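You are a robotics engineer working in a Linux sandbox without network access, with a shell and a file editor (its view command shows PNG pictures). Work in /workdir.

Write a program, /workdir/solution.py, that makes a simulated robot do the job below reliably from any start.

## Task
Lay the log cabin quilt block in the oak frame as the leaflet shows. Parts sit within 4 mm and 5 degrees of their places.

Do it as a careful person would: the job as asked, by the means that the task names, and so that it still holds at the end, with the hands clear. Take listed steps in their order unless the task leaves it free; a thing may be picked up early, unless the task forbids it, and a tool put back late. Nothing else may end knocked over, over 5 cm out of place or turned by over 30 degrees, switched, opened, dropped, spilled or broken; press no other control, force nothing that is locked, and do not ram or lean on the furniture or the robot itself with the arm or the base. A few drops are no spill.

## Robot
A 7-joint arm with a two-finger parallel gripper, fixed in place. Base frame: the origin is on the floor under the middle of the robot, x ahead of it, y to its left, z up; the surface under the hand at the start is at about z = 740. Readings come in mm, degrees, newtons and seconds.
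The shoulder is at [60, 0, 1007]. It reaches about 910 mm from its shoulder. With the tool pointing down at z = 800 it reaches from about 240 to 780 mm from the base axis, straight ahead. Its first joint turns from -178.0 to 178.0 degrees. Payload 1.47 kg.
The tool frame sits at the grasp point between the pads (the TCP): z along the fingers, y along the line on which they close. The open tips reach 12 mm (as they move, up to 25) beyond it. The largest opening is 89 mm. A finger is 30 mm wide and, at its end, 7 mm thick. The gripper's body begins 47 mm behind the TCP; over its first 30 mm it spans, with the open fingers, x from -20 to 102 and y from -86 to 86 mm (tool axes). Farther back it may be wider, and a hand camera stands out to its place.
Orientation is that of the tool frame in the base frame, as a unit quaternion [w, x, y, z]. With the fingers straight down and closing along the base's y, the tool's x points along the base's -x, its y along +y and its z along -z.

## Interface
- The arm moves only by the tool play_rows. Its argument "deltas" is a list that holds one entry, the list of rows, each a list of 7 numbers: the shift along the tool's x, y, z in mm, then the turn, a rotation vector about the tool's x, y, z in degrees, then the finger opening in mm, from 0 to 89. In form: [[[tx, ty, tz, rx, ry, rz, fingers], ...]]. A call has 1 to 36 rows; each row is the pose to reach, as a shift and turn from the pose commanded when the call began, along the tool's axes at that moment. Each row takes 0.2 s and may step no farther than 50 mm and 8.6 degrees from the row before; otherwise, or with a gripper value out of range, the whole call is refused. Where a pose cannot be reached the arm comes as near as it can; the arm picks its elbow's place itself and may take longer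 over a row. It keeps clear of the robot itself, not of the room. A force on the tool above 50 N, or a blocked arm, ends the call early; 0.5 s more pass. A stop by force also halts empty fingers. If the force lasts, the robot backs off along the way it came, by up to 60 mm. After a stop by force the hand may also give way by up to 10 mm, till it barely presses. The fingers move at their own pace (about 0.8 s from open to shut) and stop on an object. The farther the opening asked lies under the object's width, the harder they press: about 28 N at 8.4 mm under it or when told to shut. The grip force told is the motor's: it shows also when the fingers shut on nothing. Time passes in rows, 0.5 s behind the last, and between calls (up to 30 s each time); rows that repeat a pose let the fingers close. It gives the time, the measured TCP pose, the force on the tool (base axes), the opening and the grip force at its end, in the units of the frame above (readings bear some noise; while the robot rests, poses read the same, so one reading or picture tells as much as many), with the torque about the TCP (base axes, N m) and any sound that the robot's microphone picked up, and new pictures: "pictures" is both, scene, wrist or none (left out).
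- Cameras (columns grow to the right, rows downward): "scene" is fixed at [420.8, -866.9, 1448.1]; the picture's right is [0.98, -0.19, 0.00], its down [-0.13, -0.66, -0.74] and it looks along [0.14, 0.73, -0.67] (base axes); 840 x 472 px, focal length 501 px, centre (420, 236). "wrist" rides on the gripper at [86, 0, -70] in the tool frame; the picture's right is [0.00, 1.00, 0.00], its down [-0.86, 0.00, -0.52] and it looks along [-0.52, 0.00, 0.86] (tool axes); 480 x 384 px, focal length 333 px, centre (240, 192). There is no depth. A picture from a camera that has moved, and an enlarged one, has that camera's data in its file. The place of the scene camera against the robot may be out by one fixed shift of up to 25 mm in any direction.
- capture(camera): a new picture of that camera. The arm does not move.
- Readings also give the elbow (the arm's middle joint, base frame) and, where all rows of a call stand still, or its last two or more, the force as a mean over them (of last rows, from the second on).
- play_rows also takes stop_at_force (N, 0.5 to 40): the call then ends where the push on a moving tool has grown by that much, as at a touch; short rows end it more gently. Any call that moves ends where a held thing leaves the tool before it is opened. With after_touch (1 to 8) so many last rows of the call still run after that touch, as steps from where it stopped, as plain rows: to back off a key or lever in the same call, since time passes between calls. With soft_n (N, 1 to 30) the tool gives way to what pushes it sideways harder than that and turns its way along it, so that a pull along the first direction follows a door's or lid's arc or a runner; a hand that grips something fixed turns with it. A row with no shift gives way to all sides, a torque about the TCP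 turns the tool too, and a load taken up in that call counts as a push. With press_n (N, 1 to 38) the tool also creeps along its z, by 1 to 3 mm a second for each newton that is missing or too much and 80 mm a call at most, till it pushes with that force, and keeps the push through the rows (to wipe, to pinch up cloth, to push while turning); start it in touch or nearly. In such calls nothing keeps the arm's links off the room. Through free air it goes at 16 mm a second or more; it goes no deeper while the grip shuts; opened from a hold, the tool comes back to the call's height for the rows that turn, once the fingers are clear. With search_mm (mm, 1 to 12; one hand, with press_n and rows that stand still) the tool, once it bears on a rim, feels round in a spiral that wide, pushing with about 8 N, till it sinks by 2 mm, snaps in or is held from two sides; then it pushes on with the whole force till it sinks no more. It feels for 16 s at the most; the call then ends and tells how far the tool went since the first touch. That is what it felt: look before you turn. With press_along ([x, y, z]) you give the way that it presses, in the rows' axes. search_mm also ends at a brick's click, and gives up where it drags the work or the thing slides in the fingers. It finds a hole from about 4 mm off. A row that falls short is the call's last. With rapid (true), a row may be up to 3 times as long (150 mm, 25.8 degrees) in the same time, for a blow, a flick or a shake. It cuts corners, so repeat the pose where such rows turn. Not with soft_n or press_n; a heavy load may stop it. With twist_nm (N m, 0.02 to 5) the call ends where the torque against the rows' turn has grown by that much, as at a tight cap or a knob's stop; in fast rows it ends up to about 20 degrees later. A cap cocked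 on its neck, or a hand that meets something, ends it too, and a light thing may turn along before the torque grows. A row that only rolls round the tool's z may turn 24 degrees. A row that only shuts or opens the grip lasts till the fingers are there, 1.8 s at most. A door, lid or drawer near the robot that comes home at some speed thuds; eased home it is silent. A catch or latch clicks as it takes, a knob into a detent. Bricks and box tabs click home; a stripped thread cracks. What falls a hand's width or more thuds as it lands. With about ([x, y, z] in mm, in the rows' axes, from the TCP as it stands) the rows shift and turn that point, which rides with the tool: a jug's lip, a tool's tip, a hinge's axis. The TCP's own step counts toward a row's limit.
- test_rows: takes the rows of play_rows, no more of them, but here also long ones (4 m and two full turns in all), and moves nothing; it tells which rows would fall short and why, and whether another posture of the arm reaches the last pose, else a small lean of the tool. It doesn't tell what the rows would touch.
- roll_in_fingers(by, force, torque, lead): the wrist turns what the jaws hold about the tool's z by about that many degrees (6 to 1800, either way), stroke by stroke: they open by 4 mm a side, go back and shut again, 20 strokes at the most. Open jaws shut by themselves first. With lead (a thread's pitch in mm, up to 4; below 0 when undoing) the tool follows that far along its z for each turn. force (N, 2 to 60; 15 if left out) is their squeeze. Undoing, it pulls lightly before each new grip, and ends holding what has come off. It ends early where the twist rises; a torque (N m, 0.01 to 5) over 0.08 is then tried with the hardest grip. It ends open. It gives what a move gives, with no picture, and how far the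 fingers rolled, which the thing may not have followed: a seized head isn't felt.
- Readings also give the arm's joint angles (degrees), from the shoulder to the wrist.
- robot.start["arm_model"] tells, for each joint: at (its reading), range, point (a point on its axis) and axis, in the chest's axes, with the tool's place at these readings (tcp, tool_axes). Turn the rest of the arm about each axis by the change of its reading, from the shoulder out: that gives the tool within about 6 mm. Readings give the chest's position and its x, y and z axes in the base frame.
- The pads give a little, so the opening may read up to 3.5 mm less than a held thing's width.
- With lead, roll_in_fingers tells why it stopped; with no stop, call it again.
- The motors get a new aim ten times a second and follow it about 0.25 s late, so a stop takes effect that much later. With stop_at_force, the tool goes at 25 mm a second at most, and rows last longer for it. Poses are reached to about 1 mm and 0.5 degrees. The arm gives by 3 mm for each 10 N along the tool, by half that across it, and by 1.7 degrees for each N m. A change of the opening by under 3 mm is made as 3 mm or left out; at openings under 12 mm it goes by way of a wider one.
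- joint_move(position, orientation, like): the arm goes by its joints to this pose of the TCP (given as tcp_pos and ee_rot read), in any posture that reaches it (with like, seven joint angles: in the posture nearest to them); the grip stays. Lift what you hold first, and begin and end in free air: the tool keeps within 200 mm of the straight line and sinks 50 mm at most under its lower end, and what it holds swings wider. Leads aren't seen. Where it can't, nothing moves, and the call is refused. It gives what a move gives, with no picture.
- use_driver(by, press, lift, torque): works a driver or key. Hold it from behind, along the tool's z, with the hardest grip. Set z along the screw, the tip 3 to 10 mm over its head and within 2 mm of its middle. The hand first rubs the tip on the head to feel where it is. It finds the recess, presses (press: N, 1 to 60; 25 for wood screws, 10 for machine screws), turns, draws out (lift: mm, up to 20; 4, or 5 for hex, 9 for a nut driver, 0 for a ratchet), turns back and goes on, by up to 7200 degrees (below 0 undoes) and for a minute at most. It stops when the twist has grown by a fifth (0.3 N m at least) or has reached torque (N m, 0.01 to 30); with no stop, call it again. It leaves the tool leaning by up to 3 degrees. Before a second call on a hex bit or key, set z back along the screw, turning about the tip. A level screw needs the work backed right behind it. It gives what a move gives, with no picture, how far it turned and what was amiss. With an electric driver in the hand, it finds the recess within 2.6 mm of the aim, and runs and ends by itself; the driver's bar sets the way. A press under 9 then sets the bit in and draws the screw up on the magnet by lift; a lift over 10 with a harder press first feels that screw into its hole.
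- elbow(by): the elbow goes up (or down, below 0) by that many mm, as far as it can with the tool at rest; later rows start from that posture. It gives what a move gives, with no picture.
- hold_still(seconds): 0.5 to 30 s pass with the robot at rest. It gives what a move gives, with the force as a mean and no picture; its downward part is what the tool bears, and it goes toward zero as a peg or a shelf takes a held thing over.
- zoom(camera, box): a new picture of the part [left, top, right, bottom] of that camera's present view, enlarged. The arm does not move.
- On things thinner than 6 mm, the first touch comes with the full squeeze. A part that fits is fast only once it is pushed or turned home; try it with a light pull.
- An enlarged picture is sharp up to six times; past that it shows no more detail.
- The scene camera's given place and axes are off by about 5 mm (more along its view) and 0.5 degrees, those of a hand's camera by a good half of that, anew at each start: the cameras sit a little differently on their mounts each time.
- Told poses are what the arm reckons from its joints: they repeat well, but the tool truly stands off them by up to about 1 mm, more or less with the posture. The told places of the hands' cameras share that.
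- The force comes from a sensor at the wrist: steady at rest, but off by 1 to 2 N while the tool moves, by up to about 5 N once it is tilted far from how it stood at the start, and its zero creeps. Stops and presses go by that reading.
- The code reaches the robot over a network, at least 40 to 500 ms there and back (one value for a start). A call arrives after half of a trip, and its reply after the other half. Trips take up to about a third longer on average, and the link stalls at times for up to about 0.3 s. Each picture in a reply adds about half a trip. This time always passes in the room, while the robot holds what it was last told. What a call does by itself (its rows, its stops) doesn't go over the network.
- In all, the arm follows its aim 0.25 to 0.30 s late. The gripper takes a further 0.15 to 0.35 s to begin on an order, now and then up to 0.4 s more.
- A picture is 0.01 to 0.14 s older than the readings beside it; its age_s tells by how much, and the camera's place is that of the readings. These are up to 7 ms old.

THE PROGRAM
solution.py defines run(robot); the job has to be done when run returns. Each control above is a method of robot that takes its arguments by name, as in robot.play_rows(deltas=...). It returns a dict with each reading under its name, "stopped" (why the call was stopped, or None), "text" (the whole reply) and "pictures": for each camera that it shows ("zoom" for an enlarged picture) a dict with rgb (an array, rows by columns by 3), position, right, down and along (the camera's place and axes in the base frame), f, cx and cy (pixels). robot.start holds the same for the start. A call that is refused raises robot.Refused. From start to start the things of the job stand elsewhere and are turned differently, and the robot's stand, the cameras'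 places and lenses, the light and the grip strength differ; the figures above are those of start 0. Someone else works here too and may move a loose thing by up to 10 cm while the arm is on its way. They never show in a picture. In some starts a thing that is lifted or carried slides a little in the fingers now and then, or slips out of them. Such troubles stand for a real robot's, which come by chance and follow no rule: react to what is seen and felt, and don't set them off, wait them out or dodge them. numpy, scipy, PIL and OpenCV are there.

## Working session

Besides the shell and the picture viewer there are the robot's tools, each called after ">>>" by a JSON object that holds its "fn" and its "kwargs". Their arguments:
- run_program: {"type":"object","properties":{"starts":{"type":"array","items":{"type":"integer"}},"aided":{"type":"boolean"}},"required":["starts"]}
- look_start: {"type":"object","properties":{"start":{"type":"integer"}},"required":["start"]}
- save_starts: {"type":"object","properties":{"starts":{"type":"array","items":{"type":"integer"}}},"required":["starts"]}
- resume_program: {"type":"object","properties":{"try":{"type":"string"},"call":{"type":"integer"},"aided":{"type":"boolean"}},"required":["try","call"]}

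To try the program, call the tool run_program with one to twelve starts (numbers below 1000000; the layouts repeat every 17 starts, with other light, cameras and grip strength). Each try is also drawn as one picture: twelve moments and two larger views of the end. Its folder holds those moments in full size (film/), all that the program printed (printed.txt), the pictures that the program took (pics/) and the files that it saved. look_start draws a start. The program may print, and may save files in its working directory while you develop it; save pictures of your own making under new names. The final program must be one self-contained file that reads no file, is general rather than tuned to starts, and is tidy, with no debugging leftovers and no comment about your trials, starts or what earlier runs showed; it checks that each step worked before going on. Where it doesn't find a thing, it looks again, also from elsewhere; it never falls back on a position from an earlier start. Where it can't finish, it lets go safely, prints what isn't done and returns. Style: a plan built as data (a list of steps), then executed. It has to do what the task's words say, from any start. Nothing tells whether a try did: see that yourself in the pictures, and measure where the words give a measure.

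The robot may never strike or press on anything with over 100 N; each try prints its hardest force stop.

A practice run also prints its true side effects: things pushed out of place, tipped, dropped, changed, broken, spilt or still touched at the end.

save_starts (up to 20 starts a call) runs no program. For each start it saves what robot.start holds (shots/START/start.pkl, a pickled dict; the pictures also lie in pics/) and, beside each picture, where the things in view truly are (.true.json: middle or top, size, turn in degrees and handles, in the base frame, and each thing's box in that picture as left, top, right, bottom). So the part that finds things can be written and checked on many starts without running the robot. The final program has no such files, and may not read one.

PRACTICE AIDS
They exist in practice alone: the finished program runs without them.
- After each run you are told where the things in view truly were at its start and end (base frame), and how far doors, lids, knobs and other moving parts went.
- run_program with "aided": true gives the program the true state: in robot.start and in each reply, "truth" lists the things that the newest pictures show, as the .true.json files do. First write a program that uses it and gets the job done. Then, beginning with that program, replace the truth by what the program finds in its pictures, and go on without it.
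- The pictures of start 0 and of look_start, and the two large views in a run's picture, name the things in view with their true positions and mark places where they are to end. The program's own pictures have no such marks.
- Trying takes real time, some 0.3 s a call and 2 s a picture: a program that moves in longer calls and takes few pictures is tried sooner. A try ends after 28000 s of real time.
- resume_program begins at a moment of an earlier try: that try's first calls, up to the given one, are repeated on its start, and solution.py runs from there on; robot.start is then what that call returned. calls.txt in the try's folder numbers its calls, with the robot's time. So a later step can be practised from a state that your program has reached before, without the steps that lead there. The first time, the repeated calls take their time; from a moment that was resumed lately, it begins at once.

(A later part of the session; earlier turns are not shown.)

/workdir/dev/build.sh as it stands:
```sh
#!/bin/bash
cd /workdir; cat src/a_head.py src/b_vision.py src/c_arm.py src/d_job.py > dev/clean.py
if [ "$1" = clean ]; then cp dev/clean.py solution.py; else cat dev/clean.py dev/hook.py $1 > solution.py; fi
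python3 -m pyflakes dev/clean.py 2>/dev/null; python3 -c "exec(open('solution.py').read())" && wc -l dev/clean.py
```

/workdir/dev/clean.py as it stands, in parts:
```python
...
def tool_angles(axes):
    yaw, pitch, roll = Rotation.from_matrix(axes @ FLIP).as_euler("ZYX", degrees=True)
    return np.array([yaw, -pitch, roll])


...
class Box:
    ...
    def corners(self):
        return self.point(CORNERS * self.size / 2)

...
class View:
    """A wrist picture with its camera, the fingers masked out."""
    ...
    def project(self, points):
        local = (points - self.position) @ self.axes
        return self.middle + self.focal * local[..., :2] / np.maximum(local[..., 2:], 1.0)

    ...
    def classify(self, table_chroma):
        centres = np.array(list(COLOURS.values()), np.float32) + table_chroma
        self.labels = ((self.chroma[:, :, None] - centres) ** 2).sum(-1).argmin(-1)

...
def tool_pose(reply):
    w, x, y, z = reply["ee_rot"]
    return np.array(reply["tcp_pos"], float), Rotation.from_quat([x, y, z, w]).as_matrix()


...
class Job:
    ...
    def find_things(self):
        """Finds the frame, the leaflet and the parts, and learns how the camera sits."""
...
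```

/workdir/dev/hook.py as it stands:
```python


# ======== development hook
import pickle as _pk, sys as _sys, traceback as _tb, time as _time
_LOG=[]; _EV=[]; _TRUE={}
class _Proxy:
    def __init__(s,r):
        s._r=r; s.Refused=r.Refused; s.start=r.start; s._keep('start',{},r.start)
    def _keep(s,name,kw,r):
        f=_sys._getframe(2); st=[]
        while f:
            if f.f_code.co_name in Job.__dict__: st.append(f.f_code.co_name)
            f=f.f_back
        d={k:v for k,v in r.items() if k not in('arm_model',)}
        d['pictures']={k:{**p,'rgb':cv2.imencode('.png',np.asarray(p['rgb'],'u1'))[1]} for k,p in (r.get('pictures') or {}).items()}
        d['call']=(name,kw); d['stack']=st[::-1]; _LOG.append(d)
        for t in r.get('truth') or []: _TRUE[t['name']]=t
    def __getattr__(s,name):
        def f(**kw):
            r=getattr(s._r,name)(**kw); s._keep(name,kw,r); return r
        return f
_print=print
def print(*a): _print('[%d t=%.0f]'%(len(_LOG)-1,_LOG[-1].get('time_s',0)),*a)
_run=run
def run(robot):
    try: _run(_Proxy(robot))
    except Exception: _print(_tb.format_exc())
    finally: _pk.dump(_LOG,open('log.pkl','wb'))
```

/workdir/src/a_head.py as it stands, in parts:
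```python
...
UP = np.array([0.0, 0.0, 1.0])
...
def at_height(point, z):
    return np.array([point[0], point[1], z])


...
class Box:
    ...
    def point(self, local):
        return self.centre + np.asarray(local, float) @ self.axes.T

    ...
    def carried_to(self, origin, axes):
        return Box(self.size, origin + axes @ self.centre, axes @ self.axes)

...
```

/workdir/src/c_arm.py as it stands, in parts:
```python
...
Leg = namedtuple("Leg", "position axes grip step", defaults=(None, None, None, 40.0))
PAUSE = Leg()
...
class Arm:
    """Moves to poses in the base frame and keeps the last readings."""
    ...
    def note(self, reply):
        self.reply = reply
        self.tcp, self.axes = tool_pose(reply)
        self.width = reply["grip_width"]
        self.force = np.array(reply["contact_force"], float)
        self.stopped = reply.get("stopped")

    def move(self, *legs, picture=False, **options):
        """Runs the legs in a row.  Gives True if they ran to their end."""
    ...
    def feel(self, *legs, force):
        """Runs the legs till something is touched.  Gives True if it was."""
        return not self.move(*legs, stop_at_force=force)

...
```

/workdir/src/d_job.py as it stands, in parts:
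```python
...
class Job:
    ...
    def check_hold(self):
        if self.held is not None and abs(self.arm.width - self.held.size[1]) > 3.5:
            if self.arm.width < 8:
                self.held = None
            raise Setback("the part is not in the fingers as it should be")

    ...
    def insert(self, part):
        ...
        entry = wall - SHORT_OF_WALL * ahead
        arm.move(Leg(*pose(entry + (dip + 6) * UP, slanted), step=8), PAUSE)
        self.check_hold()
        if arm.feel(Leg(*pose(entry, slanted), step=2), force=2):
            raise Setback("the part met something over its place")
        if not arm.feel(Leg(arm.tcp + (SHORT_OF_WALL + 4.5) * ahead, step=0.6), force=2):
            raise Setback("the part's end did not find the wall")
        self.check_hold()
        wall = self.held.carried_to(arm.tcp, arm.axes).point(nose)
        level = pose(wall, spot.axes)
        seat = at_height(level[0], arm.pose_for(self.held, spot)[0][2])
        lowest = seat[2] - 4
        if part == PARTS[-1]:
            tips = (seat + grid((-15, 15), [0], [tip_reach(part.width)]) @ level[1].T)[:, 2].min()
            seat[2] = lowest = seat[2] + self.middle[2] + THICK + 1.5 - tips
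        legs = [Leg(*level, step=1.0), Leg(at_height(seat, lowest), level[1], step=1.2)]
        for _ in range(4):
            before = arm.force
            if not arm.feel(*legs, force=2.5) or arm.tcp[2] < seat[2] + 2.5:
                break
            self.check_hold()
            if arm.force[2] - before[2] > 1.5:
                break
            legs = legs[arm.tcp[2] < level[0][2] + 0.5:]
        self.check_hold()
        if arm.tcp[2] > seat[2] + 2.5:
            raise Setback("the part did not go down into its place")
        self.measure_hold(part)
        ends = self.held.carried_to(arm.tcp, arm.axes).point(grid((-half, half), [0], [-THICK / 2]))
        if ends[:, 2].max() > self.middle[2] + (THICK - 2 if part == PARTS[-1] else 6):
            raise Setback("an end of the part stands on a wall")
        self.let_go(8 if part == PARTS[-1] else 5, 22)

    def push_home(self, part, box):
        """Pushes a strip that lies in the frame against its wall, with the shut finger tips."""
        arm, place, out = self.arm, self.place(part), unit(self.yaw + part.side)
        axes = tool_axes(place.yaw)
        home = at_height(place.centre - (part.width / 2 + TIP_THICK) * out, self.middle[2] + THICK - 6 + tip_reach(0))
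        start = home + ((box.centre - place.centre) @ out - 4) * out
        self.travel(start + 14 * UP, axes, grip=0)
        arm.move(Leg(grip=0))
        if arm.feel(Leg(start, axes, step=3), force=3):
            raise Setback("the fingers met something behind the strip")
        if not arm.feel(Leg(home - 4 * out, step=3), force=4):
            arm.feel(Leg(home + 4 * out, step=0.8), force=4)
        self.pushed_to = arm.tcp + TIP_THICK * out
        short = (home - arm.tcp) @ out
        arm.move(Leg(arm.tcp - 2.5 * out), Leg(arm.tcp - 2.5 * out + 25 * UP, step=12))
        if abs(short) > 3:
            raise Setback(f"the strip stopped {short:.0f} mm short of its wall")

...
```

>>> {"fn": "run_program", "kwargs": {"starts": [0,1,2,3], "aided": true}}

```text
start 0: the program ran to its end; ended at 175 s after 75 calls; force stops 0; side effects: quilt is still touched; picture: runs/008_start0/film.png
truly, at the start (base frame, mm): red square middle [546.0, -507.0, 748.0], turned 26.0 degrees; short yellow strip middle [549.0, 207.0, 748.0], turned 6.0 degrees; long yellow strip middle [573.0, -444.0, 748.0], turned -12.0 degrees; short teal strip middle [545.0, 76.0, 748.0], turned 25.0 degrees; long teal strip middle [692.0, -273.0, 748.0], turned 24.0 degrees; short white strip middle [881.0, 185.0, 748.0], turned -8.0 degrees; long white strip middle [700.0, 137.0, 748.0], turned 0.0 degrees; short green strip middle [596.0, 322.0, 748.0], turned 22.0 degrees; long green strip middle [737.0, -345.0, 748.0], turned -3.0 degrees; short pink strip middle [503.0, -332.0, 748.0], turned -1.0 degrees; long pink strip middle [669.0, -394.0, 748.0], turned -2.0 degrees; short blue strip middle [556.0, 141.0, 748.0], turned -8.0 degrees; long blue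 strip middle [742.0, 249.0, 748.0], turned 0.0 degrees; short orange strip middle [548.0, -277.0, 748.0], turned -12.0 degrees; long orange strip middle [715.0, 61.0, 748.0], turned 15.0 degrees; oak frame middle [648.0, -100.0, 750.0], turned -90.0 degrees
truly, at the end (base frame, mm): red square middle [546.0, -507.0, 748.0], turned 26.0 degrees; short yellow strip middle [549.0, 207.0, 748.0], turned 6.0 degrees; long yellow strip middle [573.0, -444.0, 748.0], turned -12.0 degrees; short teal strip middle [545.0, 76.0, 748.0], turned 25.0 degrees; long teal strip middle [692.0, -273.0, 748.0], turned 24.0 degrees; short white strip middle [881.0, 185.0, 748.0], turned -8.0 degrees; long white strip middle [700.0, 137.0, 748.0], turned 0.0 degrees; long green strip middle [737.0, -345.0, 748.0], turned -3.0 degrees; short pink strip middle [503.0, -332.0, 748.0], turned -1.0 degrees; long pink strip middle [669.0, -394.0, 748.0], turned -2.0 degrees; short blue strip middle [556.0, 141.0, 748.0], turned -8.0 degrees; long blue strip middle [570.0, -92.0, 769.0], turned -90.0 degrees; short orange strip middle [621.0, -182.0, 760.0], turned 0.0 degrees; long orange strip middle [711.0, -101.0, 760.0], turned -90.0 degrees; oak frame middle [649.0, -101.0, 750.0], turned -90.0 degrees; leaflet middle [948.0, -139.0, 873.0], turned -86.0 degrees
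Traceback (most recent call last):
  File "solution.py", line 1207, in run
    try: _run(_Proxy(robot))
         ~~~~^^^^^^^^^^^^^^^
  File "solution.py", line 1177, in run
    step(*arguments)
    ~~~~^^^^^^^^^^^^
  File "solution.py", line 1154, in lay
    if self.attempt(part):
       ~~~~~~~~~~~~^^^^^^
  File "solution.py", line 1126, in attempt
    self.insert(part)
    ~~~~~~~~~~~^^^^^^
  File "solution.py", line 1076, in insert
    legs = legs[arm.tcp[2] < level[0][2] + 0.5:]
           ~~~~^^^^^^^^^^^^^^^^^^^^^^^^^^^^^^^^^
TypeError: slice indices must be integers or None or have an __index__ method

start 1: the program ran to its end; ended at 437 s after 173 calls; force stops 0; side effects: none; picture: runs/008_start1/film.png
truly, at the start (base frame, mm): red square middle [612.0, -355.0, 748.0], turned -26.0 degrees; short yellow strip middle [435.0, 214.0, 748.0], turned 33.0 degrees; long yellow strip middle [574.0, -448.0, 748.0], turned 38.0 degrees; short teal strip middle [495.0, 109.0, 748.0], turned 0.0 degrees; long teal strip middle [719.0, -288.0, 748.0], turned -32.0 degrees; short white strip middle [864.0, 286.0, 748.0], turned 10.0 degrees; long white strip middle [745.0, 159.0, 748.0], turned 0.0 degrees; short green strip middle [628.0, 300.0, 748.0], turned -10.0 degrees; long green strip middle [880.0, -281.0, 748.0], turned -33.0 degrees; short pink strip middle [490.0, -368.0, 748.0], turned -15.0 degrees; long pink strip middle [733.0, -409.0, 748.0], turned -4.0 degrees; short blue strip middle [501.0, 158.0, 748.0], turned -8.0 degrees; long blue strip middle [692.0, 224.0, 748.0], turned 16.0 degrees; short orange strip middle [486.0, -262.0, 748.0], turned -13.0 degrees; long orange strip middle [708.0, 102.0, 748.0],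 turned 11.0 degrees; oak frame middle [648.0, -100.0, 750.0], turned -90.0 degrees
truly, at the end (base frame, mm): red square middle [612.0, -355.0, 748.0], turned -26.0 degrees; short yellow strip middle [435.0, 214.0, 748.0], turned 33.0 degrees; long yellow strip middle [574.0, -448.0, 748.0], turned 38.0 degrees; short teal strip middle [495.0, 109.0, 748.0], turned 0.0 degrees; long teal strip middle [719.0, -288.0, 748.0], turned -32.0 degrees; short white strip middle [864.0, 286.0, 748.0], turned 10.0 degrees; long white strip middle [745.0, 159.0, 748.0], turned 0.0 degrees; short green strip middle [628.0, 300.0, 748.0], turned -10.0 degrees; long green strip middle [880.0, -281.0, 748.0], turned -33.0 degrees; short pink strip middle [621.0, -157.0, 760.0], turned 1.0 degrees; long pink strip middle [691.0, -101.0, 760.0], turned -90.0 degrees; short blue strip middle [630.0, -20.0, 760.0], turned 0.0 degrees; long blue strip middle [550.0, -91.0, 760.0], turned -90.0 degrees; short orange strip middle [620.0, -181.0, 760.0], turned 0.0 degrees; long orange strip middle [710.0, -100.0, 760.0], turned -90.0 degrees; oak frame middle [648.0, -101.0, 750.0], turned -90.0 degrees
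[148 t=360] short pink strip: the part is not seen in its place; trying again
[173 t=436] Stopped: the short pink strip was not found. Not done: lay the short pink strip; lay the long green strip; lay the short green strip; lay the long white strip; lay the short white strip; lay the long teal strip; lay the short teal strip; lay the long yellow strip; lay the short yellow strip; lay the red square; check the block

start 2: the program ran to its end; ended at 184 s after 85 calls; force stops 0; side effects: quilt is still touched; picture: runs/008_start2/film.png
truly, at the start (base frame, mm): red square middle [537.0, -501.0, 748.0], turned 6.0 degrees; short yellow strip middle [452.0, 230.0, 748.0], turned -9.0 degrees; long yellow strip middle [626.0, -438.0, 748.0], turned -21.0 degrees; short teal strip middle [419.0, -25.0, 748.0], turned 11.0 degrees; long teal strip middle [686.0, -301.0, 748.0], turned 5.0 degrees; short white strip middle [717.0, 249.0, 748.0], turned 1.0 degrees; long white strip middle [749.0, 147.0, 748.0], turned -8.0 degrees; short green strip middle [505.0, 310.0, 748.0], turned 11.0 degrees; long green strip middle [751.0, -350.0, 748.0], turned 0.0 degrees; short pink strip middle [498.0, -346.0, 748.0], turned 4.0 degrees; long pink strip middle [791.0, -434.0, 748.0], turned -17.0 degrees; short blue strip middle [507.0, 169.0, 748.0], turned -8.0 degrees; long blue strip middle [715.0, 201.0, 748.0], turned -7.0 degrees; short orange strip middle [523.0, -273.0, 748.0], turned -18.0 degrees; long orange strip middle [690.0, 72.0, 748.0], turned 11.0 degrees
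truly, at the end (base frame, mm): short yellow strip middle [452.0, 230.0, 748.0], turned -9.0 degrees; short teal strip middle [419.0, -25.0, 748.0], turned 11.0 degrees; long teal strip middle [686.0, -301.0, 748.0], turned 5.0 degrees; short white strip middle [717.0, 249.0, 748.0], turned 1.0 degrees; long white strip middle [749.0, 147.0, 748.0], turned -8.0 degrees; short green strip middle [505.0, 310.0, 748.0], turned 11.0 degrees; short pink strip middle [498.0, -346.0, 748.0], turned 4.0 degrees; long pink strip middle [791.0, -434.0, 748.0], turned -17.0 degrees; short blue strip middle [630.0, -39.0, 775.0], turned 0.0 degrees; long blue strip middle [549.0, -92.0, 760.0], turned -90.0 degrees; short orange strip middle [619.0, -181.0, 760.0], turned 0.0 degrees; long orange strip middle [710.0, -101.0, 760.0], turned -90.0 degrees; oak frame middle [647.0, -101.0, 750.0], turned -90.0 degrees; leaflet middle [938.0, -119.0, 873.0], turned -91.0 degrees
Traceback (most recent call last):
  File "solution.py", line 1207, in run
    try: _run(_Proxy(robot))
         ~~~~^^^^^^^^^^^^^^^
  File "solution.py", line 1177, in run
    step(*arguments)
    ~~~~^^^^^^^^^^^^
  File "solution.py", line 1154, in lay
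    if self.attempt(part):
       ~~~~~~~~~~~~^^^^^^
  File "solution.py", line 1126, in attempt
    self.insert(part)
    ~~~~~~~~~~~^^^^^^
  File "solution.py", line 1076, in insert
    legs = legs[arm.tcp[2] < level[0][2] + 0.5:]
           ~~~~^^^^^^^^^^^^^^^^^^^^^^^^^^^^^^^^^
TypeError: slice indices must be integers or None or have an __index__ method

start 3: the program ran to its end; ended at 196 s after 75 calls; force stops 0; side effects: quilt is still touched; picture: runs/008_start3/film.png
truly, at the start (base frame, mm): red square middle [449.0, -435.0, 748.0], turned -28.0 degrees; short yellow strip middle [487.0, 227.0, 748.0], turned -36.0 degrees; long yellow strip middle [540.0, -427.0, 748.0], turned -22.0 degrees; short teal strip middle [657.0, 89.0, 748.0], turned 11.0 degrees; long teal strip middle [767.0, -299.0, 748.0], turned -1.0 degrees; short white strip middle [693.0, 330.0, 748.0], turned -21.0 degrees; long white strip middle [758.0, 140.0, 748.0], turned -15.0 degrees; short green strip middle [569.0, 313.0, 748.0], turned -26.0 degrees; long green strip middle [730.0, -376.0, 748.0], turned 5.0 degrees; short pink strip middle [463.0, -353.0, 748.0], turned -14.0 degrees; long pink strip middle [713.0, -454.0, 748.0], turned -24.0 degrees; short blue strip middle [511.0, 149.0, 748.0], turned 12.0 degrees; long blue strip middle [661.0, 224.0, 748.0], turned 5.0 degrees; short orange strip middle [579.0, -277.0, 748.0], turned -6.0 degrees; long orange strip middle [794.0, 74.0, 748.0], turned 5.0 degrees
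truly, at the end (base frame, mm): red square middle [449.0, -435.0, 748.0], turned -28.0 degrees; short yellow strip middle [487.0, 227.0, 748.0], turned -36.0 degrees; long yellow strip middle [540.0, -427.0, 748.0], turned -22.0 degrees; long teal strip middle [767.0, -299.0, 748.0], turned -1.0 degrees; short white strip middle [693.0, 330.0, 748.0], turned -21.0 degrees; long green strip middle [730.0, -376.0, 748.0], turned 5.0 degrees; short pink strip middle [463.0, -353.0, 748.0], turned -14.0 degrees; long pink strip middle [713.0, -454.0, 748.0], turned -24.0 degrees; short blue strip middle [511.0, 149.0, 748.0], turned 12.0 degrees; long blue strip middle [570.0, -92.0, 770.0], turned -90.0 degrees; short orange strip middle [621.0, -182.0, 760.0], turned 0.0 degrees; long orange strip middle [711.0, -101.0, 760.0], turned -90.0 degrees; oak frame middle [649.0, -101.0, 750.0], turned -90.0 degrees; leaflet middle [935.0, -189.0, 873.0], turned -94.0 degrees
Traceback (most recent call last):
  File "solution.py", line 1207, in run
    try: _run(_Proxy(robot))
         ~~~~^^^^^^^^^^^^^^^
  File "solution.py", line 1177, in run
    step(*arguments)
    ~~~~^^^^^^^^^^^^
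  File "solution.py", line 1154, in lay
    if self.attempt(part):
       ~~~~~~~~~~~~^^^^^^
  File "solution.py", line 1126, in attempt
    self.insert(part)
    ~~~~~~~~~~~^^^^^^
  File "solution.py", line 1076, in insert
    legs = legs[arm.tcp[2] < level[0][2] + 0.5:]
           ~~~~^^^^^^^^^^^^^^^^^^^^^^^^^^^^^^^^^
TypeError: slice indices must be integers or None or have an __index__ method
```

```bash
cd /workdir && cat > dev/lg.py <<'E'
import pickle,sys,glob
exec(open('/workdir/dev/clean.py').read())
from PIL import Image
def load(name):
    L=pickle.load(open(glob.glob('/workdir/runs/%s/log.pkl'%name)[0],'rb'))
    for l in L:
        for p in l['pictures'].values(): p['rgb']=cv2.imdecode(p['rgb'],1)
    return L
def show(L,a,b,part=None):
    for i in range(a,min(b,len(L))):
        l=L[i]; p,R=tool_pose(l); n,kw=l['call']; st=l.get('stopped') or ''
        t=[t for t in l.get('truth') or [] if part and t['name'].startswith(part)] if l['pictures'] else []
        print(i,'/'.join(l['stack'][-2:])[-22:],len(kw['deltas'][0]) if 'deltas' in kw else n,'P'*bool(l['pictures']),*p,*tool_angles(R).round(1),'F',*l['contact_force'],'T',*l['torque'],'w',l['grip_width'],'TOUCH' if 'as much' in st else st[:70],*([*t[0]['centre'],t[0]['yaw'],t[0]['tilt']] if t else []))
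def montage(ims,n=3,fn='/tmp/a.png'):
    ims=list(ims); ims+= [ims[0]*0]*(-len(ims)%n)
    Image.fromarray(np.vstack([np.hstack(ims[k:k+n]) for k in range(0,len(ims),n)])).save(fn)
def draw(v,boxes,sc=1.0):
    im=cv2.resize(v.image.astype('u1'),None,fx=sc,fy=sc,interpolation=cv2.INTER_CUBIC)
    im=(255*(im/255)**0.7).astype('u1')
    for b,col in boxes:
        P=(v.project(b.corners())+.5)*sc-.5
        for i in range(8):
            for j in (1,2,4):
                if i&j==0: cv2.line(im,tuple((P[i]*16).astype(int).tolist()),tuple((P[i|j]*16).astype(int).tolist()),col,1,cv2.LINE_AA,4)
    return im
class Done(BaseException): pass
class Fake:
    class Refused(Exception): pass
    def __init__(s,L,upto=None): s.L=L; s.i=0; s.start=L[0]; s.upto=upto or len(L)-1
    def __getattr__(s,n):
        def f(**kw):
            s.i+=1
            if s.i>s.upto: raise Done()
            return s.L[s.i]
        return f
def setup(L):
    """job after find_things, replayed"""
    r=Fake(L); j=Job(r); j.find_things(); return j
def view(j,l):
    v=View(l,j.mount); v.classify(j.table_chroma); return v
if __name__=='__main__':
    show(load(sys.argv[1]),int(sys.argv[2]),int(sys.argv[3]),sys.argv[4] if len(sys.argv)>4 else None)
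E
python3 dev/lg.py 008_start0 9 34 "long orange"; echo; python3 dev/lg.py 008_start0 69 76 "long blue"; echo; python3 dev/lg.py 008_start2 79 86 "short blue";echo; python3 dev/lg.py 008_start3 69 76 "long blue"; grep -h "" runs/008_start0/calls.txt | tail -3
```

```text
9 measure_frame/travel 10  633.8 -98.0 808.0 0.1 0.0 0.1 F -0.1 -0.1 0.5 T 0.0 -0.03 0.01 w 0.0 
10 d_things/measure_frame 29  633.8 -97.5 776.2 0.1 -0.1 0.1 F -0.7 0.0 2.1 T -0.01 0.0 0.01 w 0.0 TOUCH
11 d_things/measure_frame 3  632.9 -97.5 835.6 0.1 0.0 0.1 F 0.3 0.0 -0.2 T 0.01 0.04 0.0 w 0.0 
12 look/travel 9 P 677.6 57.8 902.7 5.3 30.8 0.1 F -2.2 0.5 1.0 T -0.09 -0.2 -0.05 w 88.8  715.0 61.0 748.0 15.0 0
13 pick/travel 9 P 736.2 66.8 830.7 15.1 -0.0 0.0 F 0.2 0.0 0.2 T -0.01 0.02 -0.01 w 70.0  715.0 61.0 748.0 15.0 0
14 attempt/pick 4  734.7 67.1 794.4 15.1 -0.0 0.0 F -0.2 -0.1 0.0 T 0.01 -0.04 0.0 w 34.0 
15 attempt/pick 7  735.9 67.0 768.7 14.5 -0.0 0.0 F -0.1 0.0 0.2 T 0.0 -0.01 0.0 w 34.0 
16 attempt/pick 2  735.9 67.0 768.8 14.5 -0.0 0.0 F 0.1 -0.1 0.1 T 0.02 -0.03 0.0 w 19.5 
17 attempt/pick 5 P 736.0 67.0 811.0 14.5 -0.0 0.0 F -0.1 -0.3 -0.5 T 0.05 -0.02 0.0 w 19.5  715.0 62.0 790.0 14.0 0
18 carry/travel 18 P 691.2 -112.2 811.1 -90.2 0.3 0.3 F 0.1 -0.1 -0.3 T 0.0 0.01 0.0 w 19.5  691.0 -90.0 790.0 -90.0 1
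19 attempt/insert 3  690.6 -121.4 799.8 -90.2 -2.9 -0.2 F -0.1 0.0 -0.4 T -0.01 -0.01 0.0 w 19.5 
20 attempt/insert 6  690.5 -121.9 788.0 -90.2 -2.9 -0.3 F 0.0 -0.2 -0.3 T 0.02 0.0 0.0 w 19.5 
21 attempt/insert 14  690.4 -124.2 788.8 -90.2 -3.0 -0.2 F 0.0 -0.4 -0.6 T 0.05 0.0 0.0 w 19.5 TOUCH
22 attempt/insert 11  690.9 -122.8 781.9 -90.3 0.7 0.2 F -0.5 -0.2 0.6 T 0.1 -0.03 0.03 w 19.5 TOUCH
23 measure_hold/view 1 P 690.0 -122.7 781.9 -90.4 0.6 0.2 F 0.0 -0.4 0.6 T 0.13 -0.02 -0.02 w 19.5  690.0 -101.0 761.0 -90.0 1
24 insert/let_go 1  690.5 -122.6 781.9 -90.3 0.7 0.2 F 0.0 -0.1 0.0 T 0.02 0.0 0.0 w 24.8 
25 insert/let_go 2  690.0 -122.8 804.2 -90.3 0.7 0.2 F -0.2 0.0 0.2 T 0.0 -0.04 0.0 w 24.8 
26 push_home/travel 3  670.9 -99.4 799.6 -89.8 0.1 -0.2 F 0.0 -0.1 0.2 T 0.02 0.02 0.0 w 0.0 
27 attempt/push_home 1  671.0 -99.6 799.7 -89.9 0.1 -0.2 F 0.1 -0.2 0.1 T 0.03 0.03 0.0 w 0.0 
28 attempt/push_home 5  669.9 -99.3 785.8 -90.4 0.2 0.3 F 0.2 -0.2 0.0 T 0.02 0.01 0.0 w 0.0 
29 attempt/push_home 7  689.7 -99.4 787.1 -90.4 0.2 0.3 F 0.0 -0.2 0.0 T 0.03 0.0 0.0 w 0.0 
30 attempt/push_home 11  695.1 -100.0 786.2 -90.3 0.2 0.2 F -1.7 -0.2 0.3 T -0.01 -0.04 0.01 w 0.0 TOUCH
31 attempt/push_home 4  692.7 -99.1 811.4 -90.4 0.2 0.3 F -0.2 -0.1 0.0 T 0.02 -0.03 -0.01 w 0.0 
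32 look/travel 16 P 703.8 -99.2 880.9 -8.8 16.0 0.1 F -1.2 0.0 0.6 T 0.0 -0.15 0.01 w 88.8  711.0 -101.0 760.0 -90.0 0
33 look/travel 9 P 517.2 -258.0 901.9 -29.2 30.7 -0.0 F -2.2 0.2 1.6 T 0.02 -0.18 0.08 w 88.8  711.0 -101.0 760.0 -90.0 0

69 attempt/pick 2  481.2 232.8 768.8 63.0 -0.2 -0.0 F 0.1 -0.2 -0.1 T 0.01 0.03 0.0 w 19.5 
70 attempt/pick 5 P 480.9 233.6 810.9 63.0 -0.2 -0.1 F 0.0 -0.3 -0.4 T 0.04 -0.01 0.0 w 19.5  475.0 222.0 790.0 63.0 0
71 carry/travel 25 P 568.5 -93.0 809.9 -90.4 0.6 -0.2 F -0.1 -0.4 -0.5 T 0.06 -0.02 0.01 w 19.5  569.0 -80.0 789.0 -90.0 1
72 attempt/insert 3  569.6 -100.4 804.6 -90.3 -0.8 0.2 F 0.0 -0.5 -0.3 T 0.06 0.0 0.01 w 19.5 
73 attempt/insert 6  570.0 -101.0 793.8 -90.3 -0.8 0.2 F 0.1 -0.1 -0.5 T 0.01 0.01 0.01 w 19.5 
74 attempt/insert 14  570.3 -105.3 795.1 -90.3 -0.8 0.2 F -0.1 0.8 -0.2 T 0.03 -0.03 0.02 w 19.5 TOUCH
75 attempt/insert 16  570.0 -104.6 789.9 -90.0 -0.2 0.0 F 0.3 0.5 -0.3 T 0.05 0.02 0.02 w 19.5 TOUCH

79 attempt/pick 2  508.0 169.9 768.6 -8.3 -0.3 0.3 F -0.4 0.2 -0.2 T -0.02 -0.06 0.0 w 19.5 
80 attempt/pick 5 P 508.2 169.7 811.3 -8.3 -0.3 0.3 F -0.3 -0.3 -0.6 T 0.06 -0.06 -0.01 w 19.5  507.0 170.0 791.0 -8.0 0
81 carry/travel 11 P 620.4 -39.0 812.0 -0.1 0.8 -0.3 F -0.3 -0.1 -0.3 T 0.01 -0.05 0.0 w 19.5  620.0 -39.0 791.0 0.0 1
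82 attempt/insert 3  630.2 -39.2 808.0 -0.1 -3.7 0.2 F -0.4 0.1 -0.3 T -0.02 -0.07 0.0 w 19.5 
83 attempt/insert 6  630.3 -38.8 797.9 -0.1 -3.4 -0.3 F 0.0 -0.2 -0.4 T 0.04 -0.01 0.0 w 19.5 
84 attempt/insert 14  632.7 -38.4 798.4 -0.1 -3.4 -0.3 F -0.8 0.1 -0.3 T -0.03 -0.06 0.01 w 19.5 TOUCH
85 attempt/insert 20  631.0 -38.6 795.3 -0.1 -0.3 0.1 F -0.3 0.0 -0.4 T 0.01 -0.05 -0.01 w 19.5 TOUCH

69 attempt/pick 2  674.0 226.8 768.9 5.2 -0.1 0.3 F -0.3 0.0 0.2 T 0.0 -0.06 0.0 w 19.6 
70 attempt/pick 5 P 673.8 226.6 811.3 5.2 0.0 0.3 F -0.1 -0.2 -0.4 T 0.01 -0.02 0.0 w 19.6  661.0 226.0 791.0 5.0 0
71 carry/travel 17 P 570.6 -92.7 811.2 -90.1 0.4 -0.2 F 0.0 -0.3 -0.4 T 0.03 0.0 0.0 w 19.6  571.0 -80.0 791.0 -90.0 1
72 attempt/insert 3  569.8 -99.0 803.8 -90.0 -0.8 0.2 F -0.1 -0.2 -0.4 T 0.01 -0.01 0.0 w 19.6 
73 attempt/insert 6  571.0 -99.2 793.9 -90.0 -0.8 0.2 F -0.2 0.0 -0.1 T -0.02 -0.05 0.0 w 19.6 
74 attempt/insert 14  571.1 -105.6 794.8 -90.0 -0.8 0.2 F -0.3 0.8 0.1 T 0.01 -0.03 0.0 w 19.6 TOUCH
75 attempt/insert 16  570.5 -105.1 791.0 -90.0 0.2 -0.1 F -0.3 0.4 -0.3 T 0.04 -0.05 0.01 w 19.6 TOUCH
73 170.4 s play_rows
74 173.1 s play_rows
75 175.2 s play_rows
```

```bash
cd /workdir && python3 dev/lg.py 008_start1 134 150 "short pink"; python3 - <<'E'
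import sys; sys.argv=['']
exec(open('/workdir/dev/lg.py').read().split("if __name__")[0])
for s in range(4):
    L=load('008_start%d'%s); j=setup(L); print(j.middle.round(2),round(j.yaw,2),j.mount.round(2))
    for i,l in enumerate(L):
        if l['stack'][-1:]==['push_home'] and l['stopped']: print('   ',i,l['tcp_pos'],l['contact_force'],len(l['call'][1]['deltas'][0]))
L=load('008_start1'); j=setup(L)
montage([draw(view(j,L[i]),[],1.5) for i in (148,)]+[draw(view(j,[l for l in L[:148] if l['pictures']][-1]),[],1.5)],2)
E
```

```text
134 carry/travel 12 P 609.2 -138.7 810.7 0.6 0.7 -0.2 F -0.4 -0.2 -0.3 T 0.03 -0.06 -0.01 w 19.9  610.0 -139.0 790.0 1.0 1
135 attempt/insert 3  619.2 -139.5 808.6 0.5 -4.2 -0.1 F -0.5 -0.2 -0.3 T 0.02 -0.08 -0.01 w 19.7 
136 attempt/insert 6  619.3 -139.7 797.5 0.5 -4.2 -0.1 F -0.3 -0.1 -0.4 T 0.02 -0.05 0.0 w 19.7 
137 attempt/insert 14  622.3 -139.8 797.2 0.5 -4.2 -0.1 F -0.5 0.2 -0.4 T -0.04 0.01 -0.01 w 19.7 TOUCH
138 attempt/insert 19  620.1 -140.4 781.4 0.5 0.5 0.3 F -0.5 0.2 0.3 T -0.03 -0.05 0.0 w 19.7 TOUCH
139 measure_hold/view 1 P 620.0 -140.4 781.4 0.5 0.5 0.3 F -0.5 0.2 0.3 T -0.03 -0.07 -0.01 w 19.7  621.0 -140.0 760.0 1.0 0
140 insert/let_go 1  620.1 -140.5 781.4 0.5 0.5 0.3 F -0.2 0.2 -0.2 T -0.03 -0.03 -0.01 w 24.7 
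141 insert/let_go 2  619.4 -139.7 803.4 0.5 0.5 0.3 F -0.6 0.0 -0.7 T 0.0 -0.08 -0.01 w 24.7 
142 push_home/travel 3  620.3 -119.6 800.4 0.5 0.2 -0.0 F -0.4 -0.1 -0.2 T 0.02 -0.05 0.0 w 0.0 
143 attempt/push_home 1  620.3 -119.5 800.4 0.5 0.2 -0.0 F -0.4 0.1 -0.2 T -0.01 -0.07 0.0 w 0.0 
144 attempt/push_home 5  620.8 -119.8 786.0 0.5 -0.2 -0.3 F -0.3 0.0 -0.3 T -0.01 -0.04 0.0 w 0.0 
145 attempt/push_home 7  620.1 -138.4 785.8 0.5 -0.2 -0.3 F -0.5 0.1 -0.3 T -0.02 -0.07 -0.01 w 0.0 
146 attempt/push_home 11  620.7 -145.1 786.2 0.5 -0.2 -0.2 F -0.3 3.4 0.2 T -0.01 -0.02 -0.03 w 0.0 
147 attempt/push_home 4  620.6 -144.8 811.9 0.6 -0.2 -0.3 F -0.4 0.1 -0.1 T -0.02 -0.07 -0.01 w 0.0 
148 look/travel 8 P 614.0 -156.9 881.2 -16.0 16.2 0.1 F -0.3 0.3 0.0 T -0.04 -0.03 -0.02 w 88.8  621.0 -157.0 760.0 1.0 0
149 lay/recover 1  614.0 -156.9 881.0 -15.9 16.2 0.2 F -0.3 0.2 0.1 T -0.03 -0.03 -0.02 w 88.8 
[630.09 -99.38 751.8 ] -0.21 [ 2.56  1.97  1.71 -0.17 -0.17 -0.07]
    30 [695.1, -100.0, 786.2] [-1.7, -0.2, 0.3] 11
[630.11 -99.08 751.7 ] 0.45 [ 0.93  2.44  1.17  0.25  0.06 -0.74]
    30 [695.1, -98.6, 786.1] [-1.7, 0.4, 0.0] 11
    72 [565.5, -89.2, 786.5] [-0.2, 0.2, -0.6] 11
    93 [630.6, -34.3, 786.9] [-0.4, -1.4, 0.4] 11
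    125 [674.3, -98.3, 786.3] [-1.5, 0.4, 0.1] 11
[629.86 -99.49 752.2 ] -0.02 [ 0.37 -0.1  -1.09 -0.23  0.12 -0.09]
    30 [695.3, -99.7, 785.9] [-1.3, 0.1, 0.0] 11
[630.89 -99.42 752.  ] -0.04 [ 1.99  2.45 -1.32  0.11  0.21  0.33]
    41 [695.1, -100.1, 785.9] [-1.0, -0.4, 0.2] 11
```

View /tmp/a.png

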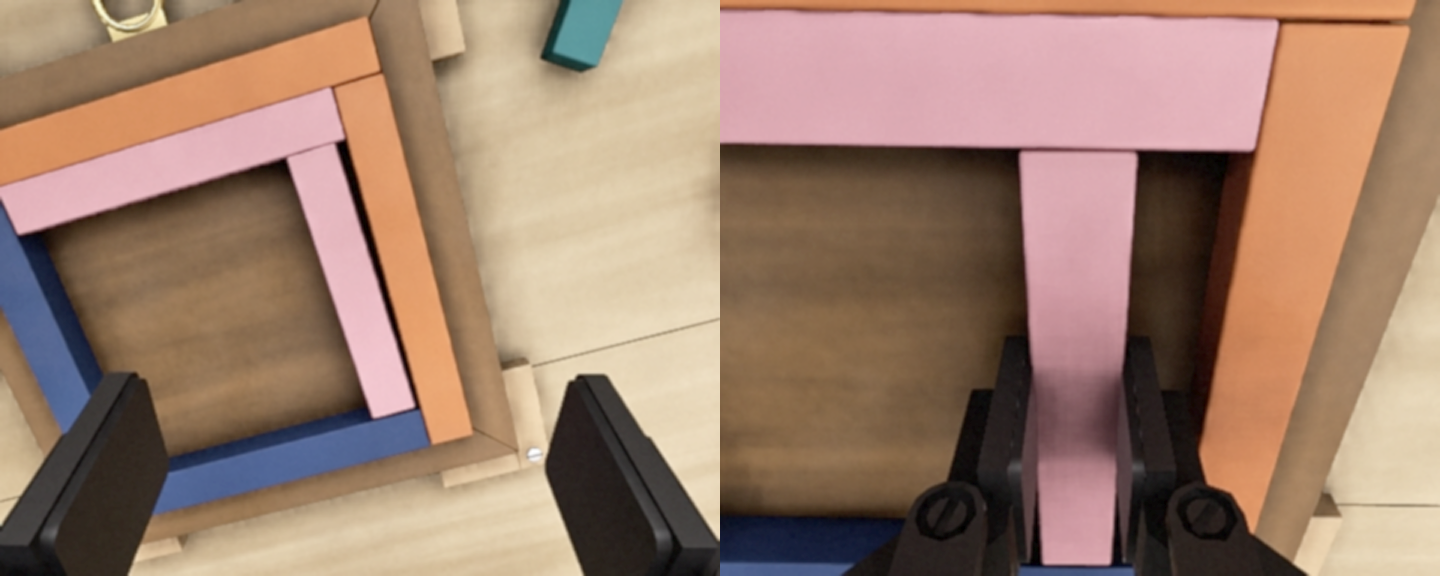

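```bash
cd /workdir && cat > /tmp/p.py <<'E'

def run(robot):
    a=Arm(robot); a.grip=0
    def st(d,tag):
        row=[*map(float,np.array(d,float)@a.axes),0,0,0,0]
        a.note(robot.play_rows(deltas=[[row]*3]))
        _print(tag,a.reply['tcp_pos'],tool_angles(a.axes).round(1),a.reply.get('mean force'),a.reply['torque'],a.stopped)
    st([0,0,0],'0')
    for k in range(3): st([0,-.5,0],'in')
    for k in range(3): st([0,.5,0],'out')
    for k in range(16): st([0,0,-1],'down')
    for k in range(10): st([0,.5,0],'out')
    for k in range(10): st([0,-.5,0],'in')
E
dev/build.sh /tmp/p.py
```

```text
1181 dev/clean.py
```

>>> {"fn": "resume_program", "kwargs": {"try": "008_start3", "call": 74, "aided": true}}

```text
start 3: the program ran to its end; ended at 260 s after 43 calls; force stops 0; side effects: quilt is still touched; picture: runs/009_start3/film.png
truly, at the start (base frame, mm): red square middle [449.0, -435.0, 748.0], turned -28.0 degrees; short yellow strip middle [487.0, 227.0, 748.0], turned -36.0 degrees; long yellow strip middle [540.0, -427.0, 748.0], turned -22.0 degrees; short teal strip middle [657.0, 89.0, 748.0], turned 11.0 degrees; long teal strip middle [767.0, -299.0, 748.0], turned -1.0 degrees; short white strip middle [693.0, 330.0, 748.0], turned -21.0 degrees; long white strip middle [758.0, 140.0, 748.0], turned -15.0 degrees; short green strip middle [569.0, 313.0, 748.0], turned -26.0 degrees; long green strip middle [730.0, -376.0, 748.0], turned 5.0 degrees; short pink strip middle [463.0, -353.0, 748.0], turned -14.0 degrees; long pink strip middle [713.0, -454.0, 748.0], turned -24.0 degrees; short blue strip middle [511.0, 149.0, 748.0], turned 12.0 degrees; long blue strip middle [661.0, 224.0, 748.0], turned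 5.0 degrees; short orange strip middle [579.0, -277.0, 748.0], turned -6.0 degrees; long orange strip middle [794.0, 74.0, 748.0], turned 5.0 degrees
truly, at the end (base frame, mm): red square middle [449.0, -435.0, 748.0], turned -28.0 degrees; short yellow strip middle [487.0, 227.0, 748.0], turned -36.0 degrees; long yellow strip middle [540.0, -427.0, 748.0], turned -22.0 degrees; long teal strip middle [767.0, -299.0, 748.0], turned -1.0 degrees; short white strip middle [693.0, 330.0, 748.0], turned -21.0 degrees; long green strip middle [730.0, -376.0, 748.0], turned 5.0 degrees; short pink strip middle [463.0, -353.0, 748.0], turned -14.0 degrees; long pink strip middle [713.0, -454.0, 748.0], turned -24.0 degrees; short blue strip middle [511.0, 149.0, 748.0], turned 12.0 degrees; long blue strip middle [571.0, -91.0, 760.0], turned -90.0 degrees; short orange strip middle [621.0, -181.0, 760.0], turned 0.0 degrees; long orange strip middle [711.0, -101.0, 760.0], turned -90.0 degrees; oak frame middle [649.0, -101.0, 750.0], turned -90.0 degrees; leaflet middle [935.0, -189.0, 873.0], turned -94.0 degrees
] None
down [570.8, -105.1, 784.1] [-90.   -0.8   0.2] [-0.17, -0.17, -0.17] [0.02, -0.04, 0.0] None
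down [570.7, -105.0, 782.8] [-90.   -0.8   0.2] [-0.12, -0.16, -0.09] [0.0, -0.03, 0.01] None
down [570.8, -105.2, 781.9] [-90.   -0.8   0.2] [-0.05, -0.04, -0.04] [0.0, -0.03, 0.01] None
down [571.0, -105.2, 781.4] [-90.   -0.6   0.3] [-0.2, 0.17, 1.24] [-0.12, -0.02, 0.02] None
down [570.9, -105.1, 781.3] [-90.   -0.5   0.3] [-0.4, 0.5, 2.54] [-0.19, 0.0, -0.01] None
down [571.1, -105.1, 781.0] [-90.1  -0.3   0.3] [-1.09, 0.91, 4.57] [-0.3, 0.02, -0.05] None
down [571.1, -105.2, 780.8] [-90.   -0.4   0.2] [-1.13, 1.86, 6.15] [-0.29, 0.02, -0.05] None
out [571.2, -105.2, 780.8] [-90.1  -0.4   0.2] [-2.38, 1.19, 7.02] [-0.3, 0.02, -0.05] None
out [571.1, -105.2, 780.8] [-90.   -0.4   0.2] [-0.08, -0.07, 4.4] [-0.29, 0.01, 0.01] None
out [571.1, -105.2, 780.8] [-90.   -0.4   0.2] [-0.22, -0.11, 4.38] [-0.33, 0.0, 0.01] None
out [571.2, -105.0, 780.8] [-90.1  -0.4   0.2] [-0.62, -0.94, 4.4] [-0.28, -0.02, 0.02] None
out [571.5, -105.0, 780.6] [-90.   -0.4   0.2] [-0.48, -0.79, 4.38] [-0.27, -0.01, 0.04] None
out [571.3, -104.2, 780.8] [-90.   -0.5   0.3] [0.29, -1.5, 4.04] [-0.1, 0.03, 0.05] None
out [571.2, -104.0, 780.8] [-90.   -0.4   0.2] [-0.16, -1.11, 4.22] [-0.25, 0.01, -0.01] None
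out [571.2, -103.9, 780.8] [-90.1  -0.5   0.3] [-0.4, -2.87, 4.15] [-0.31, -0.02, 0.0] None
out [571.0, -103.9, 780.8] [-90.2  -0.6   0.3] [-0.58, -2.86, 4.19] [0.25, -0.01, 0.12] None
out [571.0, -103.9, 780.7] [-90.2  -0.6   0.3] [-0.72, -2.79, 4.17] [0.14, 0.0, 0.1] None
in [571.0, -103.8, 780.6] [-90.2  -0.6   0.3] [-0.69, -2.7, 4.09] [-0.38, 0.01, -0.14] None
in [571.0, -103.8, 780.6] [-90.2  -0.6   0.3] [-0.66, -2.69, 4.01] [0.15, 0.0, 0.09] None
in [571.1, -103.7, 780.5] [-90.2  -0.6   0.3] [-0.62, -1.19, 4.48] [0.19, 0.0, 0.02] None
in [571.2, -103.7, 780.4] [-90.2  -0.6   0.3] [-0.21, -1.31, 4.14] [-0.27, 0.0, -0.1] None
in [571.2, -103.7, 780.4] [-90.2  -0.6   0.3] [-0.2, -1.34, 4.08] [-0.32, -0.01, -0.02] None
in [571.2, -103.7, 780.4] [-90.2  -0.6   0.3] [-1.41, 0.46, 5.15] [-0.03, -0.02, -0.02] None
in [571.2, -103.7, 780.4] [-90.   -0.6   0.3] [-1.34, 0.36, 5.12] [-0.1, -0.04, -0.04] None
in [571.1, -103.8, 780.3] [-89.8  -0.6   0.3] [-0.49, 1.17, 4.85] [0.17, -0.01, 0.11] None
in [571.4, -104.3, 780.3] [-89.8  -0.6   0.3] [-1.43, 1.66, 5.25] [-0.23, -0.01, -0.05] None
in [571.5, -104.5, 780.3] [-89.8  -0.6   0.3] [-1.21, 1.37, 5.16] [-0.27, -0.01, -0.05] None
```

```bash
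cd /workdir && head -20 runs/009_start3/printed.txt; python3 - <<'E'
import sys; sys.argv=['']
exec(open('/workdir/dev/lg.py').read().split("if __name__")[0])
L=load('008_start3'); print(L[75]['text']); print(np.round(L[75]['call'][1]['deltas'][0],1))
E
```

```text
0 [571.4, -105.3, 793.7] [-90.   -0.8   0.3] [-0.1, 0.87, 0.11] [0.03, -0.03, 0.0] None
in [570.7, -105.6, 793.9] [-90.   -0.9   0.2] [0.34, 1.74, 0.19] [0.03, -0.02, 0.01] None
in [570.8, -105.7, 793.9] [-90.   -0.9   0.2] [-0.46, 3.18, 0.69] [0.03, -0.01, -0.01] None
in [570.8, -105.8, 793.9] [-90.   -0.9   0.2] [-0.38, 3.15, 0.66] [0.05, -0.02, -0.02] None
out [570.8, -105.8, 794.0] [-90.   -0.9   0.2] [-0.29, 3.09, 0.64] [0.05, -0.02, -0.01] None
out [570.9, -105.8, 794.0] [-90.   -0.9   0.2] [-0.23, 3.07, 0.64] [0.03, -0.01, -0.01] None
out [570.9, -105.7, 793.9] [-90.   -0.8   0.3] [0.15, 1.15, -0.04] [0.02, -0.04, 0.02] None
down [570.7, -105.4, 792.9] [-90.   -0.8   0.2] [-0.07, 0.71, 0.12] [0.01, -0.03, 0.0] None
down [570.7, -105.1, 791.7] [-90.   -0.8   0.2] [-0.02, 0.48, 0.06] [0.02, -0.03, 0.01] None
down [570.7, -105.1, 791.7] [-90.   -0.8   0.2] [-0.16, 0.07, -0.09] [0.02, -0.01, 0.0] None
down [570.9, -105.4, 790.3] [-90.   -0.8   0.2] [-0.13, 0.0, -0.09] [-0.01, -0.02, -0.01] None
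down [570.8, -105.1, 789.4] [-90.   -0.8   0.2] [-0.16, -0.15, -0.28] [-0.01, -0.03, 0.0] None
down [570.7, -105.3, 788.1] [-90.   -0.8   0.2] [-0.2, -0.03, -0.3] [-0.02, -0.03, 0.0] None
down [570.8, -105.4, 787.3] [-90.   -0.8   0.2] [-0.13, -0.16, -0.17] [-0.01, -0.02, -0.01] None
down [570.8, -105.3, 786.2] [-90.   -0.8   0.2] [-0.11, -0.16, -0.33] [-0.01, -0.03, 0.01] None
down [570.7, -105.4, 785.1] [-90.   -0.8   0.2] [-0.16, -0.07, -0.14] [-0.01, -0.03, 0.0] None
down [570.8, -105.1, 784.1] [-90.   -0.8   0.2] [-0.17, -0.17, -0.17] [0.02, -0.04, 0.0] None
down [570.7, -105.0, 782.8] [-90.   -0.8   0.2] [-0.12, -0.16, -0.09] [0.0, -0.03, 0.01] None
down [570.8, -105.2, 781.9] [-90.   -0.8   0.2] [-0.05, -0.04, -0.04] [0.0, -0.03, 0.01] None
down [571.0, -105.2, 781.4] [-90.   -0.6   0.3] [-0.2, 0.17, 1.24] [-0.12, -0.02, 0.02] None
time_s: 195.3
tcp_pos: [570.5, -105.1, 791.0]
ee_rot: [-0.002, -0.707, 0.707, -0.001]
contact_force: [-0.3, 0.4, -0.3]
torque: [0.04, -0.05, 0.01]
grip_width: 19.6
finger_force: 27.8
joint angles: [6.6, 25.5, -19.0, 116.2, 12.1, 40.2, 70.1]
elbow: [232.1, 2.9, 1250.1]
joints allow a turn about the tool's z of: [130.0, -290.0]
chest position: [-0.1, 0.0, 1007.2]
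chest axes: [[1.0, 0.0, 0.0], [0.0, 1.0, 0.0], [0.0, 0.0, 1.0]]
stopped in row 6: the force on the tool changed by as much as was asked; the commanded pose now lies on the row's line, as far along as the tool got
[[-0.2 -0.1  0.6 -0.1  0.5  0.   0. ]
 [-0.4 -0.1  1.1 -0.2  0.9  0.   0. ]
 [-0.4 -0.1  2.3 -0.2  0.9  0.   0. ]
 [-0.4 -0.1  3.5 -0.2  0.9  0.   0. ]
 [-0.3 -0.1  4.6 -0.2  0.9  0.   0. ]
 [-0.3 -0.1  5.8 -0.2  0.9  0.   0. ]
 [-0.3 -0.1  7.  -0.2  0.9  0.   0. ]
 [-0.3 -0.1  8.2 -0.2  0.9  0.   0. ]
 [-0.3 -0.1  9.3 -0.2  0.9  0.   0. ]
 [-0.3 -0.1 10.5 -0.2  0.9  0.   0. ]
 [-0.2 -0.1 11.7 -0.2  0.9  0.   0. ]
 [-0.2 -0.1 12.9 -0.2  0.9  0.   0. ]
 [-0.2 -0.1 14.1 -0.2  0.9  0.   0. ]
 [-0.2 -0.1 15.2 -0.2  0.9  0.   0. ]
 [-0.2 -0.1 16.4 -0.2  0.9  0.   0. ]
 [-0.2 -0.1 17.6 -0.2  0.9  0.   0. ]]
```

```bash
cd /workdir && python3 - <<'E'
s=open('src/d_job.py').read()
s=s.replace('''        wall = self.held.carried_to(arm.tcp, arm.axes).point(nose)
''','''        wall = self.held.carried_to(arm.tcp, arm.axes).point(nose) - 0.4 * ahead
''')
a=s.index("        legs = [Leg(*level, step=1.0)"); b=s.index("        if arm.tcp[2] > seat[2] + 2.5:")
s=s[:a]+'''        # Rubbing on a wall stops the hand as well, so it goes on for as long as it gains depth.
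        for _ in range(4):
            height = arm.tcp[2]
            legs = [Leg(*level, step=1.0)] * int(height > level[0][2] + 0.5)
            touched = arm.feel(*legs, Leg(at_height(seat, lowest), level[1], step=1.2), force=3.5)
            self.check_hold()
            if not touched or arm.tcp[2] < seat[2] + 2.5 or arm.tcp[2] > height - 1.5:
                break
'''+s[b:]
s=s.replace('''        if not arm.feel(Leg(home - 4 * out, step=3), force=4):
            arm.feel(Leg(home + 4 * out, step=0.8), force=4)
''','''        arm.feel(Leg(home - 3 * out, step=3), Leg(home + 9 * out, step=0.9), force=4)
''')
s=s.replace("arm.move(Leg(arm.tcp - 2.5 * out), Leg(arm.tcp - 2.5 * out + 25 * UP, step=12))","arm.move(Leg(arm.tcp - 6 * out, step=3), PAUSE, PAUSE, Leg(arm.tcp - 6 * out + 25 * UP, step=12))")
open('src/d_job.py','w').write(s)
E
dev/build.sh; python3 dev/lg.py 008_start1 150 174 "short pink" | cut -c1-90
```

```text
1178 dev/clean.py
150 look/travel 6 P 583.8 -130.9 901.2 -13.9 31.0 -0.1 F -0.8 0.0 -0.1 T -0.01 -0.11 0.01 
151 look/travel 5 P 567.1 -202.1 891.1 -21.9 30.7 0.2 F -0.7 0.0 0.0 T 0.01 -0.08 0.02 w 8
152 look/travel 5 P 606.0 -154.3 895.5 -15.8 21.0 -0.1 F -0.5 0.2 0.0 T -0.01 -0.07 -0.01 
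153 look/travel 5 P 597.1 -93.9 891.3 -9.9 31.3 0.2 F -0.7 0.2 -0.1 T -0.03 -0.09 -0.02 w 
154 look/travel 10 P 628.0 -99.4 1126.1 -0.1 30.9 -0.2 F -0.7 0.3 0.4 T -0.04 -0.05 -0.03 
155 look/travel 10 P 627.8 -390.6 1125.0 0.4 31.2 0.0 F -0.8 0.0 0.1 T 0.0 -0.08 -0.01 w 8
156 look/travel 18 P 630.1 200.6 1125.2 -0.4 30.7 0.2 F -0.4 0.2 0.4 T -0.02 -0.02 -0.03 w
157 look/travel 17 P 585.0 -148.6 901.7 -15.3 31.0 -0.2 F -0.7 0.3 0.0 T -0.02 -0.09 -0.01
158 look/travel 5 P 570.7 -200.8 892.3 -21.4 31.1 -0.2 F -0.5 0.1 -0.1 T -0.01 -0.07 0.0 w
159 look/travel 5 P 610.6 -152.5 895.7 -15.8 20.9 0.1 F -0.8 0.0 -0.1 T 0.0 -0.12 0.0 w 88
160 look/travel 5 P 601.1 -92.0 891.3 -9.6 31.0 0.1 F -0.8 -0.1 0.1 T 0.01 -0.09 0.01 w 88
161 look/travel 20 P 453.0 355.2 1124.2 41.9 30.8 0.1 F -0.4 0.4 -0.1 T -0.04 -0.06 -0.06 
162 look/travel 9 P 443.6 118.5 1125.9 17.1 31.3 -0.1 F -0.7 -0.1 -0.2 T 0.02 -0.11 -0.02 
163 look/travel 9 P 445.5 -118.5 1126.1 -17.1 30.6 -0.2 F -0.8 0.4 0.2 T -0.05 -0.09 -0.02
164 look/travel 9 P 453.0 -354.9 1125.8 -42.1 31.5 0.3 F -0.2 0.0 0.3 T 0.01 -0.01 0.0 w 8
165 look/travel 9 P 458.6 -569.3 1124.8 -54.8 30.6 0.0 F -0.4 0.2 -0.1 T -0.03 -0.05 0.0 w
166 look/travel 9 P 652.0 -473.7 1124.5 -38.7 31.3 -0.2 F -0.2 -0.2 0.0 T 0.03 -0.03 0.02 
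167 look/travel 9 P 725.9 -266.7 1125.9 -22.0 30.8 0.1 F -0.5 0.0 -0.2 T -0.01 -0.07 0.0 w
168 look/travel 10 P 721.9 0.8 1125.1 0.4 31.1 -0.1 F -0.7 0.5 0.2 T -0.06 -0.08 -0.05 w 8
169 look/travel 10 P 725.8 265.4 1124.9 21.7 30.9 -0.1 F -0.4 0.3 0.0 T -0.04 -0.05 -0.05 
170 look/travel 19 P 584.0 -142.6 900.4 -15.2 31.1 0.3 F -0.6 0.2 0.1 T -0.01 -0.06 -0.01 
171 look/travel 5 P 566.6 -200.8 891.8 -21.7 30.8 -0.1 F -0.6 1.0 -0.1 T -0.13 -0.09 -0.06
172 look/travel 5 P 604.7 -152.9 895.9 -15.5 21.2 -0.1 F -0.8 0.4 -0.2 T -0.07 -0.11 -0.02
173 look/travel 5 P 596.7 -92.9 891.1 -10.0 30.9 0.2 F -1.0 0.2 -0.1 T -0.01 -0.13 0.0 w 8
```

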